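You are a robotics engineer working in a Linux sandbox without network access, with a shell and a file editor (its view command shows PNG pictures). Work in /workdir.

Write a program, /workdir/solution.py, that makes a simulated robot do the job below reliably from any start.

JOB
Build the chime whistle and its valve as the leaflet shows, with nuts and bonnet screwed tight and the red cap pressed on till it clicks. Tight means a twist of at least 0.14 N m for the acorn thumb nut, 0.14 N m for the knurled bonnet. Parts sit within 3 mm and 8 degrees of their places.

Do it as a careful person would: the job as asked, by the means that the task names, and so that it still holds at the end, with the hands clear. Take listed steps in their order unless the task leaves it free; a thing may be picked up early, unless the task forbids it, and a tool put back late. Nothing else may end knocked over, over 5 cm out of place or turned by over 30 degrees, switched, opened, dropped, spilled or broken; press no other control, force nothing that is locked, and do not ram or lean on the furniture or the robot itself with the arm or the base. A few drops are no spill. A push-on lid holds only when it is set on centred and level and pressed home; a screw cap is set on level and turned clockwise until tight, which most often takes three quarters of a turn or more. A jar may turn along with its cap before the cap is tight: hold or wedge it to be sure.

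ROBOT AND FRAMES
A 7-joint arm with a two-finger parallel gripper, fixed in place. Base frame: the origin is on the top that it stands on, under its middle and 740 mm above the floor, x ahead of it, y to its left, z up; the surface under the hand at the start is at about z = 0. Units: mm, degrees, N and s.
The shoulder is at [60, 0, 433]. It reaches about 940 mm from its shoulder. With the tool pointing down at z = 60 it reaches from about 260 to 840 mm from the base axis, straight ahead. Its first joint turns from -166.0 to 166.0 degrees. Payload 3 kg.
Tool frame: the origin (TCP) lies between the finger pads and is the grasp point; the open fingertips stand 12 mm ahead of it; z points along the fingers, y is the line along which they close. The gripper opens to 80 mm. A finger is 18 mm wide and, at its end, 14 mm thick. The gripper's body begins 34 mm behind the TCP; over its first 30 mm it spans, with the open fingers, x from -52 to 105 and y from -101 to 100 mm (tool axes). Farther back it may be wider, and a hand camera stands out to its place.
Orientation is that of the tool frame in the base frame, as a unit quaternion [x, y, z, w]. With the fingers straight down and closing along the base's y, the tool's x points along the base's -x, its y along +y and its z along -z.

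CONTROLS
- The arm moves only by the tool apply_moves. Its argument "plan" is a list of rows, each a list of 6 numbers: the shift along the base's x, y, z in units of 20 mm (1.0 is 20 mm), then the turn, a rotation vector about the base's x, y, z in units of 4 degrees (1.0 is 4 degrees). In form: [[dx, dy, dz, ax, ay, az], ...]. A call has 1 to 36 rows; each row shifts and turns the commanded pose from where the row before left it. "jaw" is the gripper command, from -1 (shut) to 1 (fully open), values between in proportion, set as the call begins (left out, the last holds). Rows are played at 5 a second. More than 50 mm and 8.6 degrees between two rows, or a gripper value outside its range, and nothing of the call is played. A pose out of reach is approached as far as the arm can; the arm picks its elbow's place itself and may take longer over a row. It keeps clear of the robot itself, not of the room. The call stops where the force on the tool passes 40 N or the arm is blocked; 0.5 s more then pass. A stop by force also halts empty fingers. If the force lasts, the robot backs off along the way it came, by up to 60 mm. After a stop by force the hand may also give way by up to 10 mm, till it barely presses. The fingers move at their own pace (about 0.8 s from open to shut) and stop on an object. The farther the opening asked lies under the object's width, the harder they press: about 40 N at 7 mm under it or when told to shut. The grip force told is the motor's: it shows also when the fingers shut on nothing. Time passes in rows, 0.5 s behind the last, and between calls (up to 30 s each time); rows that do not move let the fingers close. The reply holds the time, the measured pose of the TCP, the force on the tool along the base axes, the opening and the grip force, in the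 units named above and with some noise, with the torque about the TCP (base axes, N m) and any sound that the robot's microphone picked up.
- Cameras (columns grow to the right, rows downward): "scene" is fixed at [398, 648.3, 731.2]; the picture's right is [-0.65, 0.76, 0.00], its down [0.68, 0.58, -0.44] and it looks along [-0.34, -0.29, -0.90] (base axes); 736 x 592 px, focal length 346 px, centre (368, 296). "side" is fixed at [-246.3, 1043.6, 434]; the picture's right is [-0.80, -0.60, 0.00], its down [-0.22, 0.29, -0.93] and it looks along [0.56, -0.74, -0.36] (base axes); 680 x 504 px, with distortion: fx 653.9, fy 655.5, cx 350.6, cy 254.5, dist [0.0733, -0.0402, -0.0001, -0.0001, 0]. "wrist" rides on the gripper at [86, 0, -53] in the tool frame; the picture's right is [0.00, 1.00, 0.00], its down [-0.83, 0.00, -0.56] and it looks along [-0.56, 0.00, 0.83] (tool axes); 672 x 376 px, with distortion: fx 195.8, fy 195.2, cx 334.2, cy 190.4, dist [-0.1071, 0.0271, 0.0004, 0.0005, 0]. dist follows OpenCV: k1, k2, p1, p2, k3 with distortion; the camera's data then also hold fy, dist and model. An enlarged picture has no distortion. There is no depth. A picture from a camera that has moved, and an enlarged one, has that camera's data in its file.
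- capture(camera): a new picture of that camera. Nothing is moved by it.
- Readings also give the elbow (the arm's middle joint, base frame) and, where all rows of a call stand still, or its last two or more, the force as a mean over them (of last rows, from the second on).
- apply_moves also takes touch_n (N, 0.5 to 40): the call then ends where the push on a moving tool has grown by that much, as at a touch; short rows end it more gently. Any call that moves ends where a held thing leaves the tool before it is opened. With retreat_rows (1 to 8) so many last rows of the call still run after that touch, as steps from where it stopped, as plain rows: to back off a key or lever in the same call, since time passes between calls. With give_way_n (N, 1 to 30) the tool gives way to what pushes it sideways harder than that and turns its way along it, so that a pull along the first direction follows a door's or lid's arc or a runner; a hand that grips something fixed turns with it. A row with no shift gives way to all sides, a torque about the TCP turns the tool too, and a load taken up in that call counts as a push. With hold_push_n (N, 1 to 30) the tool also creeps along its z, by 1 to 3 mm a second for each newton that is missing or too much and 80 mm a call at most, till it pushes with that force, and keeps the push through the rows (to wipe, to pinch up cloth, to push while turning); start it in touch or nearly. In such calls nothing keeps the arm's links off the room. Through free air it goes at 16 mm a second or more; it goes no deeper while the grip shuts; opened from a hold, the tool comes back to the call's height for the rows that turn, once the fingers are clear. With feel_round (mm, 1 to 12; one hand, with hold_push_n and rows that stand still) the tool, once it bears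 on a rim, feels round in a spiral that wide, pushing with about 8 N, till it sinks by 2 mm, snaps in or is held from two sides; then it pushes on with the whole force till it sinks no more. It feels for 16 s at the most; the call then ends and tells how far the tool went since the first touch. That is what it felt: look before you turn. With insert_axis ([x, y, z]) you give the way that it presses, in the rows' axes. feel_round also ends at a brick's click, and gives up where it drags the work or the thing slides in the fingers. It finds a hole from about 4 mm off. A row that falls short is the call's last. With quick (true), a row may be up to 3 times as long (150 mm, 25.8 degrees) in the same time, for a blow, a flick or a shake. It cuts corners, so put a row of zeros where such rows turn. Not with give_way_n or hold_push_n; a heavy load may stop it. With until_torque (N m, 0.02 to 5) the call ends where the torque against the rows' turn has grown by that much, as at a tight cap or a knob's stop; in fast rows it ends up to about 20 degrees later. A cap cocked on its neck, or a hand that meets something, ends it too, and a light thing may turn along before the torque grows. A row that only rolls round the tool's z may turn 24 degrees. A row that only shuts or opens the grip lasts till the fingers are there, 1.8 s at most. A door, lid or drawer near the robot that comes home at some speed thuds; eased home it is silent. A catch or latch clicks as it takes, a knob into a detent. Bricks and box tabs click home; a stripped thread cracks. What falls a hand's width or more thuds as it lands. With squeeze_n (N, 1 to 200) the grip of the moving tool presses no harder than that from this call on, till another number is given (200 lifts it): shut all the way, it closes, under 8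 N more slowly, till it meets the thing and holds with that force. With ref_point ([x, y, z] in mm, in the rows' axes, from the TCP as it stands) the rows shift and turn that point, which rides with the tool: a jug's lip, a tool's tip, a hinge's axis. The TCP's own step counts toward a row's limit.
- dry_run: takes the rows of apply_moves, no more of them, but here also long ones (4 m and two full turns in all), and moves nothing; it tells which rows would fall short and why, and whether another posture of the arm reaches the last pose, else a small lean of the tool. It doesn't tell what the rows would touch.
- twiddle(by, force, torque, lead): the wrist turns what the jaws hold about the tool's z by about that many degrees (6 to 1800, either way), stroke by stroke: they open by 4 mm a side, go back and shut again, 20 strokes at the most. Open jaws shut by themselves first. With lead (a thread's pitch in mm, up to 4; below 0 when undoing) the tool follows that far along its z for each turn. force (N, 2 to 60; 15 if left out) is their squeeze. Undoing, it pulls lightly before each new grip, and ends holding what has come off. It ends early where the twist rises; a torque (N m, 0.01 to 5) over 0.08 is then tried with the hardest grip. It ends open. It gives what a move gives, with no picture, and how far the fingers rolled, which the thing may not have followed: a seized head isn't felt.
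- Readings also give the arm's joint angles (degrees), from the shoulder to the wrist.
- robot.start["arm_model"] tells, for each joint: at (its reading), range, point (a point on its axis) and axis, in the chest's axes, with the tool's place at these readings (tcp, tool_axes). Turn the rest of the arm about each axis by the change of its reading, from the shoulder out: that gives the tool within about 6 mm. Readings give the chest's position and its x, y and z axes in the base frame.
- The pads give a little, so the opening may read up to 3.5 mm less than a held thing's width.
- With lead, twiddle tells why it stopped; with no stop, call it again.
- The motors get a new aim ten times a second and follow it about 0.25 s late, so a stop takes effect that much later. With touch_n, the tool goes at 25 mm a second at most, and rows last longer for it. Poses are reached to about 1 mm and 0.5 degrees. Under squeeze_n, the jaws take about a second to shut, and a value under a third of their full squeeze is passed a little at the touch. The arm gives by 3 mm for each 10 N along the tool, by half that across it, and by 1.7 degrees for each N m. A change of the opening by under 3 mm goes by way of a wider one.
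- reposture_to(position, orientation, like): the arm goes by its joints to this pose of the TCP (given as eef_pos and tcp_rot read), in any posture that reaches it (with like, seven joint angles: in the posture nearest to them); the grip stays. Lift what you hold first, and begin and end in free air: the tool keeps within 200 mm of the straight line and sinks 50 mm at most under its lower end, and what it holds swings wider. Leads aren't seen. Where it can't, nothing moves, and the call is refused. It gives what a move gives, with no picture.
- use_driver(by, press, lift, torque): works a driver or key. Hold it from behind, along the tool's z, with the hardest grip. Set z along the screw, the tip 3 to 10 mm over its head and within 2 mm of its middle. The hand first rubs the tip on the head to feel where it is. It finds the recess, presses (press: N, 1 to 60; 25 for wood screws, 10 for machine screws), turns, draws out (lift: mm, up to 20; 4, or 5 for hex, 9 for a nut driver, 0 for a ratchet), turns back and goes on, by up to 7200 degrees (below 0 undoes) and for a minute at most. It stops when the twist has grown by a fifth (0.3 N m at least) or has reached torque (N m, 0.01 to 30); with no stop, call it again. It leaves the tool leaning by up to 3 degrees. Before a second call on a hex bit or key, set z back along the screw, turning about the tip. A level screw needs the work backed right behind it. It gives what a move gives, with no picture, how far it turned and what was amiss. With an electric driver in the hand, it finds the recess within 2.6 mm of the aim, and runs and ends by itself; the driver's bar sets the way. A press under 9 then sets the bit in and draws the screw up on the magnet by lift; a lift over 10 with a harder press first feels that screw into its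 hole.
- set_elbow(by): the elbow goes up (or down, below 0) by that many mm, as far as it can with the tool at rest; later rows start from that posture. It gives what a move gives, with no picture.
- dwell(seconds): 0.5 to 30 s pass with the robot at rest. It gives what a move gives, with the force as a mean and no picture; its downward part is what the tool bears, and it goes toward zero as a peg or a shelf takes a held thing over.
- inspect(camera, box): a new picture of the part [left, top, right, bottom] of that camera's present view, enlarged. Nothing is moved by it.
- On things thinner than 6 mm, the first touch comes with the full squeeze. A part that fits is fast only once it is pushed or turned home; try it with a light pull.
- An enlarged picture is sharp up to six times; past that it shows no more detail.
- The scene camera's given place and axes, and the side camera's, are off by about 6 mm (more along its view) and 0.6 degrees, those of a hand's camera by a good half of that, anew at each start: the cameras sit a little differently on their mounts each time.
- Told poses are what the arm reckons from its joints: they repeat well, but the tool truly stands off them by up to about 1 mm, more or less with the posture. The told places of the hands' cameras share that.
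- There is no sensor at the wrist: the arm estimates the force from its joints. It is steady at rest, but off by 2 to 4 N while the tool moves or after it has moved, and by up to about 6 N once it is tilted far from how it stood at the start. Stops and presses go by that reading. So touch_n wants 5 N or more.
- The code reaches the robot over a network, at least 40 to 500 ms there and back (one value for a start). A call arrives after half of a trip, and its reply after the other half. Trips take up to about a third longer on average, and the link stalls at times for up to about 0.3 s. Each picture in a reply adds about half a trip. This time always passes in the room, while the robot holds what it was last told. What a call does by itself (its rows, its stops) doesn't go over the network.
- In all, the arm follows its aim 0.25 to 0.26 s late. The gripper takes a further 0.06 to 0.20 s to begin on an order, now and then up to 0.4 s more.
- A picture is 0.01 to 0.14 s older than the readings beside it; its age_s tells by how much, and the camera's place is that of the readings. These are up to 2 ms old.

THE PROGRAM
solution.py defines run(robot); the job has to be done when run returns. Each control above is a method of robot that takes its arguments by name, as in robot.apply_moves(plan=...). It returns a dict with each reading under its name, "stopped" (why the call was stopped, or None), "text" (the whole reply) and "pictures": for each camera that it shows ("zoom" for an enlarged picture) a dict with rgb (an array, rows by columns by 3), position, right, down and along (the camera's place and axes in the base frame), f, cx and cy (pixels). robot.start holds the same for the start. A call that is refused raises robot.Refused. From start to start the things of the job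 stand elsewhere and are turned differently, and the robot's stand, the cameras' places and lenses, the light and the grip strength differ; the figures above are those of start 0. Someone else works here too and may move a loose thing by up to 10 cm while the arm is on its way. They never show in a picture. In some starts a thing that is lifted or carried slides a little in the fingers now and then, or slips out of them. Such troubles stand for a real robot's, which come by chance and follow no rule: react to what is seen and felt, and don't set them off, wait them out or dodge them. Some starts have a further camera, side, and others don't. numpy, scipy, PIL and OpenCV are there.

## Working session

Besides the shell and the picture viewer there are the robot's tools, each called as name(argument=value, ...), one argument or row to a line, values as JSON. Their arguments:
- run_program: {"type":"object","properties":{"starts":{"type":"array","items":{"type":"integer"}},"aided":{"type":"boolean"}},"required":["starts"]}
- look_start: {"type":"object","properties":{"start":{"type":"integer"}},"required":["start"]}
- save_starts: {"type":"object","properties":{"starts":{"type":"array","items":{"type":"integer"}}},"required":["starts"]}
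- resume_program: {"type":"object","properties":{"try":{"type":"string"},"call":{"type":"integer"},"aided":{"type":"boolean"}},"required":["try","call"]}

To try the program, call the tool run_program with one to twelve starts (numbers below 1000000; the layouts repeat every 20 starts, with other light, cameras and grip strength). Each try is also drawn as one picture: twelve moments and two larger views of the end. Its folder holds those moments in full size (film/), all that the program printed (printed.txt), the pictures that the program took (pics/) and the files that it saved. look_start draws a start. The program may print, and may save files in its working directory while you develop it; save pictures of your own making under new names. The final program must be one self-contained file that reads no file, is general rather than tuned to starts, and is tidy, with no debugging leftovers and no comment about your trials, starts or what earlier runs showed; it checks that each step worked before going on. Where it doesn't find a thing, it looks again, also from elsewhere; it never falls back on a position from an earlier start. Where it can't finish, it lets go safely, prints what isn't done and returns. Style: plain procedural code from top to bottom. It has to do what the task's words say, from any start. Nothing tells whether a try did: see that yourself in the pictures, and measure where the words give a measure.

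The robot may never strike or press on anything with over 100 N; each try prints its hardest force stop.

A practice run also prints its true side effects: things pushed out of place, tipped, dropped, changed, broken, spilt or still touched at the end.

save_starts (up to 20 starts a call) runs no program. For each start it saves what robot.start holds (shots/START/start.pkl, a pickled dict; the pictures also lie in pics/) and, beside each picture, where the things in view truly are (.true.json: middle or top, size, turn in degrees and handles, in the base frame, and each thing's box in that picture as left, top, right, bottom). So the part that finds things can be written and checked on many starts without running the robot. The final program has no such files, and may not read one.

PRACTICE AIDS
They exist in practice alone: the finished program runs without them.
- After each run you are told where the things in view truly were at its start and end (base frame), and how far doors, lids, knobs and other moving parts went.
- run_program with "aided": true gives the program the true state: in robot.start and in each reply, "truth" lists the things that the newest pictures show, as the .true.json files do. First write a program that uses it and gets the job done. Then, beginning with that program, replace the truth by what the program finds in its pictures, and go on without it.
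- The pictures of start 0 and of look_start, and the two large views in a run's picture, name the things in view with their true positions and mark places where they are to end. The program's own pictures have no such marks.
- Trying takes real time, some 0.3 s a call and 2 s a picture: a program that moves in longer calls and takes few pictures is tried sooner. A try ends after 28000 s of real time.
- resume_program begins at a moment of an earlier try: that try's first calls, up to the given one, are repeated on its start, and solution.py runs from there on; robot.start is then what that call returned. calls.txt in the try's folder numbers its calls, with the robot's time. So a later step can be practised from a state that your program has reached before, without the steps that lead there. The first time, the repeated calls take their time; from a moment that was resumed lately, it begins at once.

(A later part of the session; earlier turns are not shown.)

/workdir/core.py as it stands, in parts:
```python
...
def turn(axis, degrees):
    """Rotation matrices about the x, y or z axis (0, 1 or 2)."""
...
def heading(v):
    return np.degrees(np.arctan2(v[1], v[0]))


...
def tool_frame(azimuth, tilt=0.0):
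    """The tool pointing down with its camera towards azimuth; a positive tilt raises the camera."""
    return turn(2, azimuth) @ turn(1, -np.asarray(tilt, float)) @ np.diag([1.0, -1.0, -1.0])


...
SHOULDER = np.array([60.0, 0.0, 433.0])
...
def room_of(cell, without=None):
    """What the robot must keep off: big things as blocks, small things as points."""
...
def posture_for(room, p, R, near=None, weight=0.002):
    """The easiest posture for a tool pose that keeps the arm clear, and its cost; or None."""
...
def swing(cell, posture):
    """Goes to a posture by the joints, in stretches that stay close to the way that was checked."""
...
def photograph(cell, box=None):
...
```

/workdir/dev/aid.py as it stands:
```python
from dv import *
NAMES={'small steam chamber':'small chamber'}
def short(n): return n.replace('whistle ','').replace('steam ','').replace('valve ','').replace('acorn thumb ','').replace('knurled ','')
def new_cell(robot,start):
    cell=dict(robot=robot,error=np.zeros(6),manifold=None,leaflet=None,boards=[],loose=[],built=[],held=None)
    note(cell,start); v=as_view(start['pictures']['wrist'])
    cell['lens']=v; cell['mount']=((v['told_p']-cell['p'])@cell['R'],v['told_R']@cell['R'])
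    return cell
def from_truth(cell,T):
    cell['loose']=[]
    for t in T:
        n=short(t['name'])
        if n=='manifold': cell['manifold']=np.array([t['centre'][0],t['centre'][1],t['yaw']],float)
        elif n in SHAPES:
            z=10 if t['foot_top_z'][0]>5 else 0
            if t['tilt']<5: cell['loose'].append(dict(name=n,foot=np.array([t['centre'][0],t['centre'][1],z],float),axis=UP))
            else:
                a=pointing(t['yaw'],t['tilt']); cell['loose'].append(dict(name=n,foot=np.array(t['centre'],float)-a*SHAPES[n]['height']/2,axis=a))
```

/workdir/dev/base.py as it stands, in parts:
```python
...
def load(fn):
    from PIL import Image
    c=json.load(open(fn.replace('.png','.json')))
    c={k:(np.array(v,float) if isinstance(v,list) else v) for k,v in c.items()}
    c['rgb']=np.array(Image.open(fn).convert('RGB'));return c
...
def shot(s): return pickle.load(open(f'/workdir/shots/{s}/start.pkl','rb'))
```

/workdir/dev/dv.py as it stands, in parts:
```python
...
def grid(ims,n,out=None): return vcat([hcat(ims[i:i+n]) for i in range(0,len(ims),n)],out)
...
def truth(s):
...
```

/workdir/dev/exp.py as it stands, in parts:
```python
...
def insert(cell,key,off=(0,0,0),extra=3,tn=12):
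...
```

View /workdir/pics/a.png

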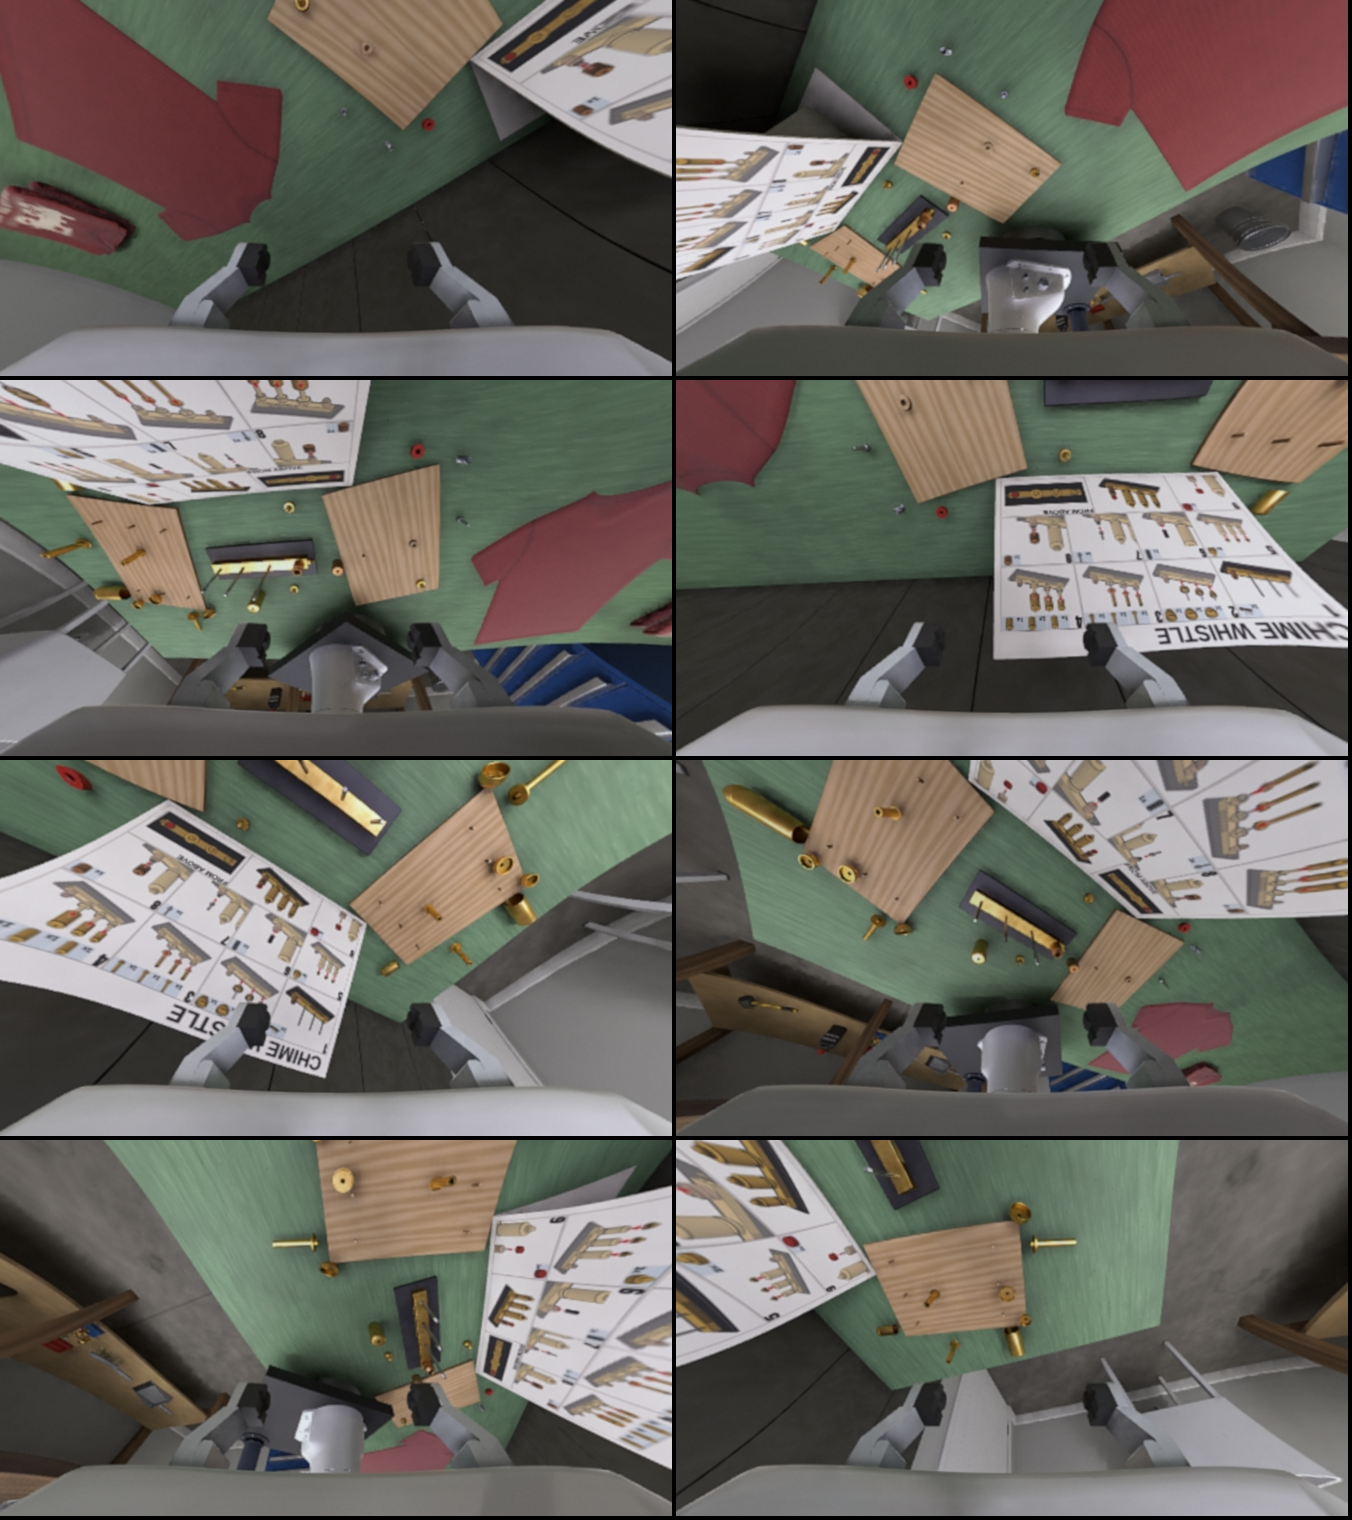

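View /workdir/pics/b.png

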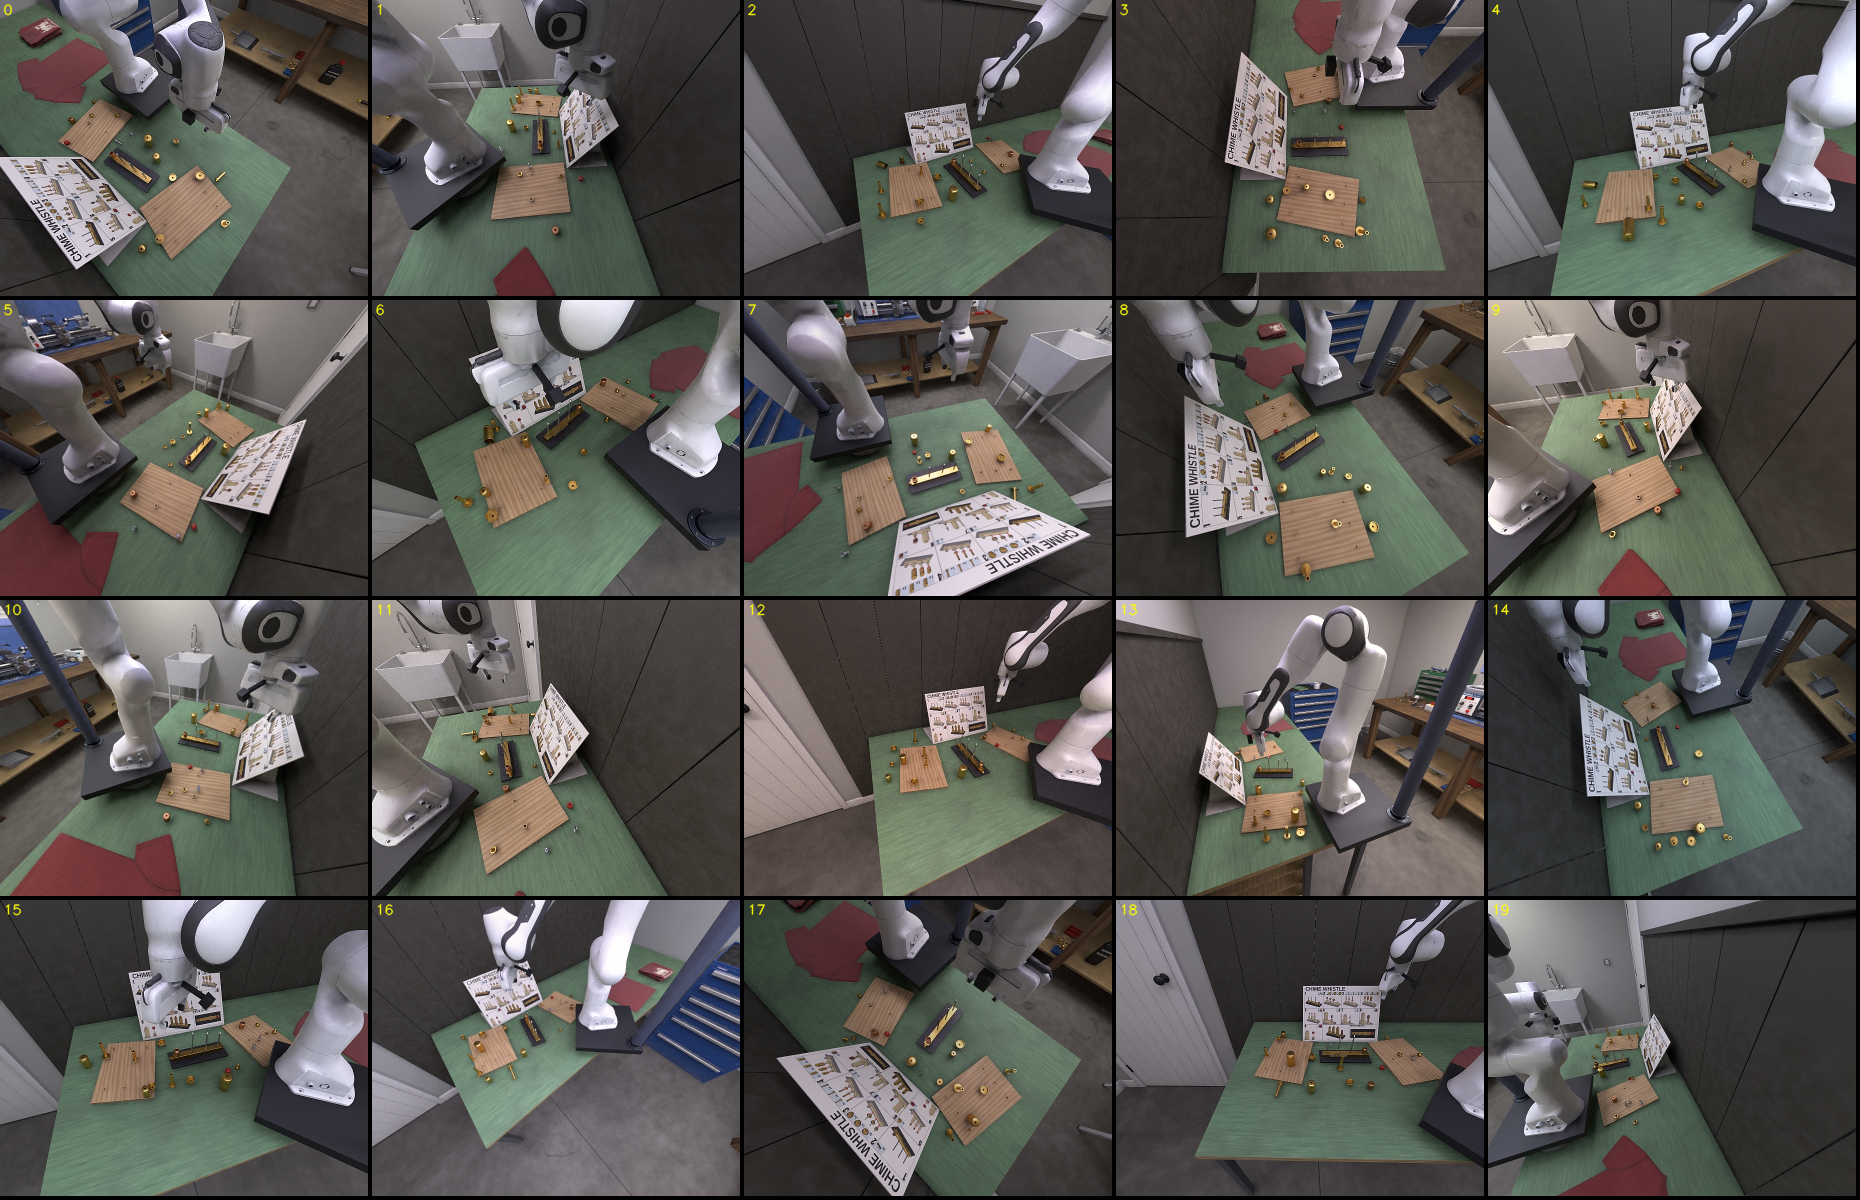

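```bash
cd /workdir; python - <<'E'
import sys; sys.path.insert(0,'dev')
from dv import *
for s in range(20):
    T=truth(s);print(s,len(T),[(t['name'],int(t['tilt']),int(t['foot_top_z'][0])) for t in T if t['tilt']>3],[t['centre'] for t in T if 'cap' in t['name']])
L=pickle.load(open('runs/005_start11/log.pkl','rb'));L2=pickle.load(open('runs/005_start18/log.pkl','rb'));L3=pickle.load(open('runs/005_start13/log.pkl','rb'))
grid([L[i]['rgb'] for i in (12,13,26,37)]+[L2[i]['rgb'] for i in (6,26)]+[L3[i]['rgb'] for i in (12,32)],2,'pics/a.png')
E
```

```text
0 16 [('small spindle', 94, -6), ('plunger', 97, -6)] []
1 16 [] []
2 16 [('small bell', 90, -4), ('middle bell', 90, -4)] []
3 16 [('small chamber', 65, -9)] []
4 16 [('middle bell', 90, -6), ('large bell', 89, -8)] []
5 16 [] []
6 16 [('large bell', 90, -8)] []
7 16 [('large spindle', 97, -14)] []
8 16 [('spring', 90, -2), ('bonnet', 90, -3)] []
9 16 [('small spindle', 94, -6)] []
10 16 [] []
11 16 [('small bell', 90, -1), ('large chamber', 53, -13), ('large spindle', 97, -17), ('large bell', 90, -5)] []
12 16 [] []
13 16 [('nut', 117, -8), ('bonnet', 89, -6)] []
14 16 [] []
15 16 [] []
16 16 [('middle chamber', 63, -9), ('large spindle', 97, -14), ('nut', 117, -10)] []
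17 16 [('nut', 117, -8)] []
18 16 [('middle spindle', 96, -10), ('large chamber', 45, -12), ('nut', 117, -8)] []
19 16 [] []
```

View /workdir/pics/a.png

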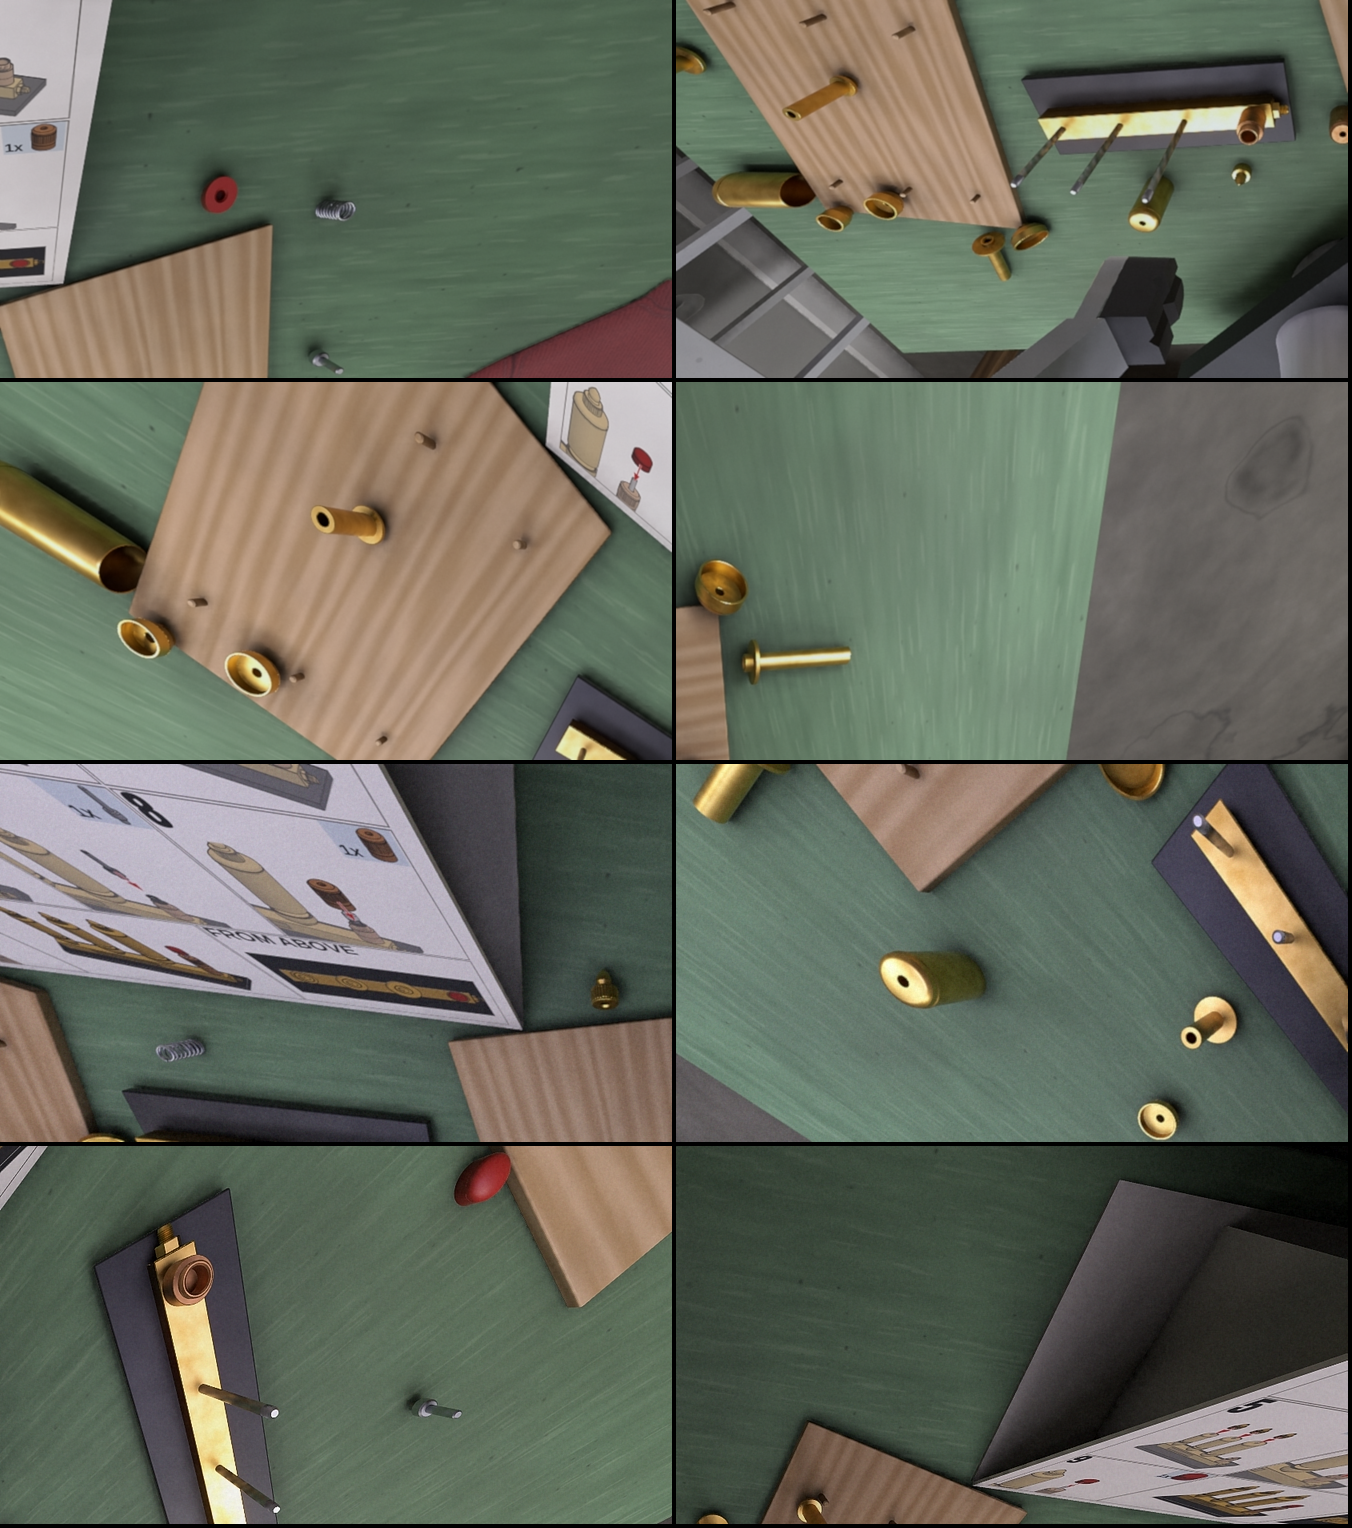

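```bash
cd /workdir; python - <<'E'
import sys; sys.path.insert(0,'dev')
from dv import *
for s in range(20):
    T=truth(s);m=[t for t in T if t['name']=='manifold'][0];c=m['centre']-SHOULDER
    P=np.array([t['centre'] for t in T])-SHOULDER;az=np.degrees(np.arctan2(P[:,1],P[:,0]));r=np.hypot(P[:,0],P[:,1]);st=shot(s)
    print(s,'man az',round(heading(c)),'r',round(np.hypot(*c[:2])),'yaw',m['yaw'],'parts az',round(az.min()),round(az.max()),'r',round(r.min()),round(r.max()),'start',st['eef_pos'],st['joint angles'][::6],'side' in st['pictures'])
E
```

```text
0 man az 46 r 421 yaw -83.0 parts az -39 84 r 153 771 start [114.9, 457.7, 257.8] [82.1, 83.2] True
1 man az -16 r 337 yaw -134.0 parts az -86 29 r 123 651 start [436.9, -266.9, 290.8] [-35.1, -35.3] True
2 man az 8 r 354 yaw -42.0 parts az -66 37 r 191 811 start [388.7, -229.3, 251.1] [-34.2, -34.8] True
3 man az 56 r 441 yaw 1.0 parts az -19 82 r 231 835 start [278.8, 305.0, 340.7] [53.2, 53.7] True
4 man az -6 r 337 yaw -28.0 parts az -69 37 r 153 799 start [473.5, -105.8, 315.7] [14.7, -7.9] True
5 man az -42 r 462 yaw -180.0 parts az -108 -11 r 226 831 start [542.5, 105.0, 281.2] [11.8, 12.3] True
6 man az 33 r 371 yaw -82.0 parts az -60 76 r 138 710 start [327.4, 357.9, 290.5] [49.8, 52.9] True
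7 man az -54 r 408 yaw 180.0 parts az -126 -14 r 231 815 start [462.4, 6.2, 294.5] [0.4, 0.6] True
8 man az 58 r 418 yaw 17.0 parts az -7 85 r 180 854 start [502.5, 235.3, 300.3] [27.8, 28.0] True
9 man az -1 r 380 yaw 58.0 parts az -89 32 r 198 750 start [513.0, -198.5, 305.7] [-22.4, -23.8] True
10 man az 10 r 328 yaw 139.0 parts az -88 35 r 203 750 start [438.9, -207.1, 346.4] [12.9, -17.1] True
11 man az -14 r 307 yaw -134.0 parts az -96 37 r 201 685 start [514.0, 12.0, 334.9] [0.2, 1.4] True
12 man az 5 r 366 yaw 137.0 parts az -74 29 r 297 800 start [363.3, -254.3, 268.4] [-38.4, -39.6] True
13 man az -63 r 449 yaw -19.0 parts az -81 18 r 183 850 start [339.0, -276.1, 279.6] [-44.9, -44.7] True
14 man az 48 r 404 yaw -90.0 parts az -17 79 r 256 822 start [553.6, 64.4, 322.5] [6.9, 7.4] True
15 man az 0 r 359 yaw 45.0 parts az -74 32 r 185 781 start [435.9, 154.1, 302.0] [19.9, 21.7] True
16 man az 5 r 365 yaw -59.0 parts az -72 39 r 181 791 start [484.9, -12.4, 296.8] [5.7, -0.3] True
17 man az 71 r 401 yaw 5.0 parts az -5 83 r 186 816 start [105.1, 438.4, 252.5] [83.1, 84.1] True
18 man az 6 r 459 yaw -135.0 parts az -49 38 r 260 817 start [489.7, -207.7, 268.5] [-24.1, -25.9] True
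19 man az 64 r 405 yaw -180.0 parts az -21 85 r 199 837 start [-29.7, 458.6, 291.1] [83.8, 100.6] True
```

```bash
cd /workdir; cat > solution.py <<'E'
import sys; sys.path.insert(0,'/workdir/dev')
from exp import *
def run(robot):
    cell=new_cell(robot,robot.start);log=[]
    azs=(-60,0,60) if heading(cell['p']-SHOULDER)<0 else (60,0,-60)
    for a in azs:
        p=SHOULDER*[1,1,0]+turn(2,a)@[340,0,430];R=tool_frame(a+180)
        q,_=posture_for(room_of(cell),p,R,cell['joints']);swing(cell,q)
        log.append(photograph(cell))
    pickle.dump(dict(views=log,lens=cell['lens'],mount=cell['mount'],truth=robot.start.get('truth')),open('look.pkl','wb'))
    print(cell['joints'],robot.apply_moves(plan=[[0]*6],jaw=-1)['grasp_force'])
E
(for i in $(seq 1 12); do sleep 15; top -b -n1 | head -12 | tail -6; done > /tmp/top.txt 2>&1 &)
```

```text
(no output)
```

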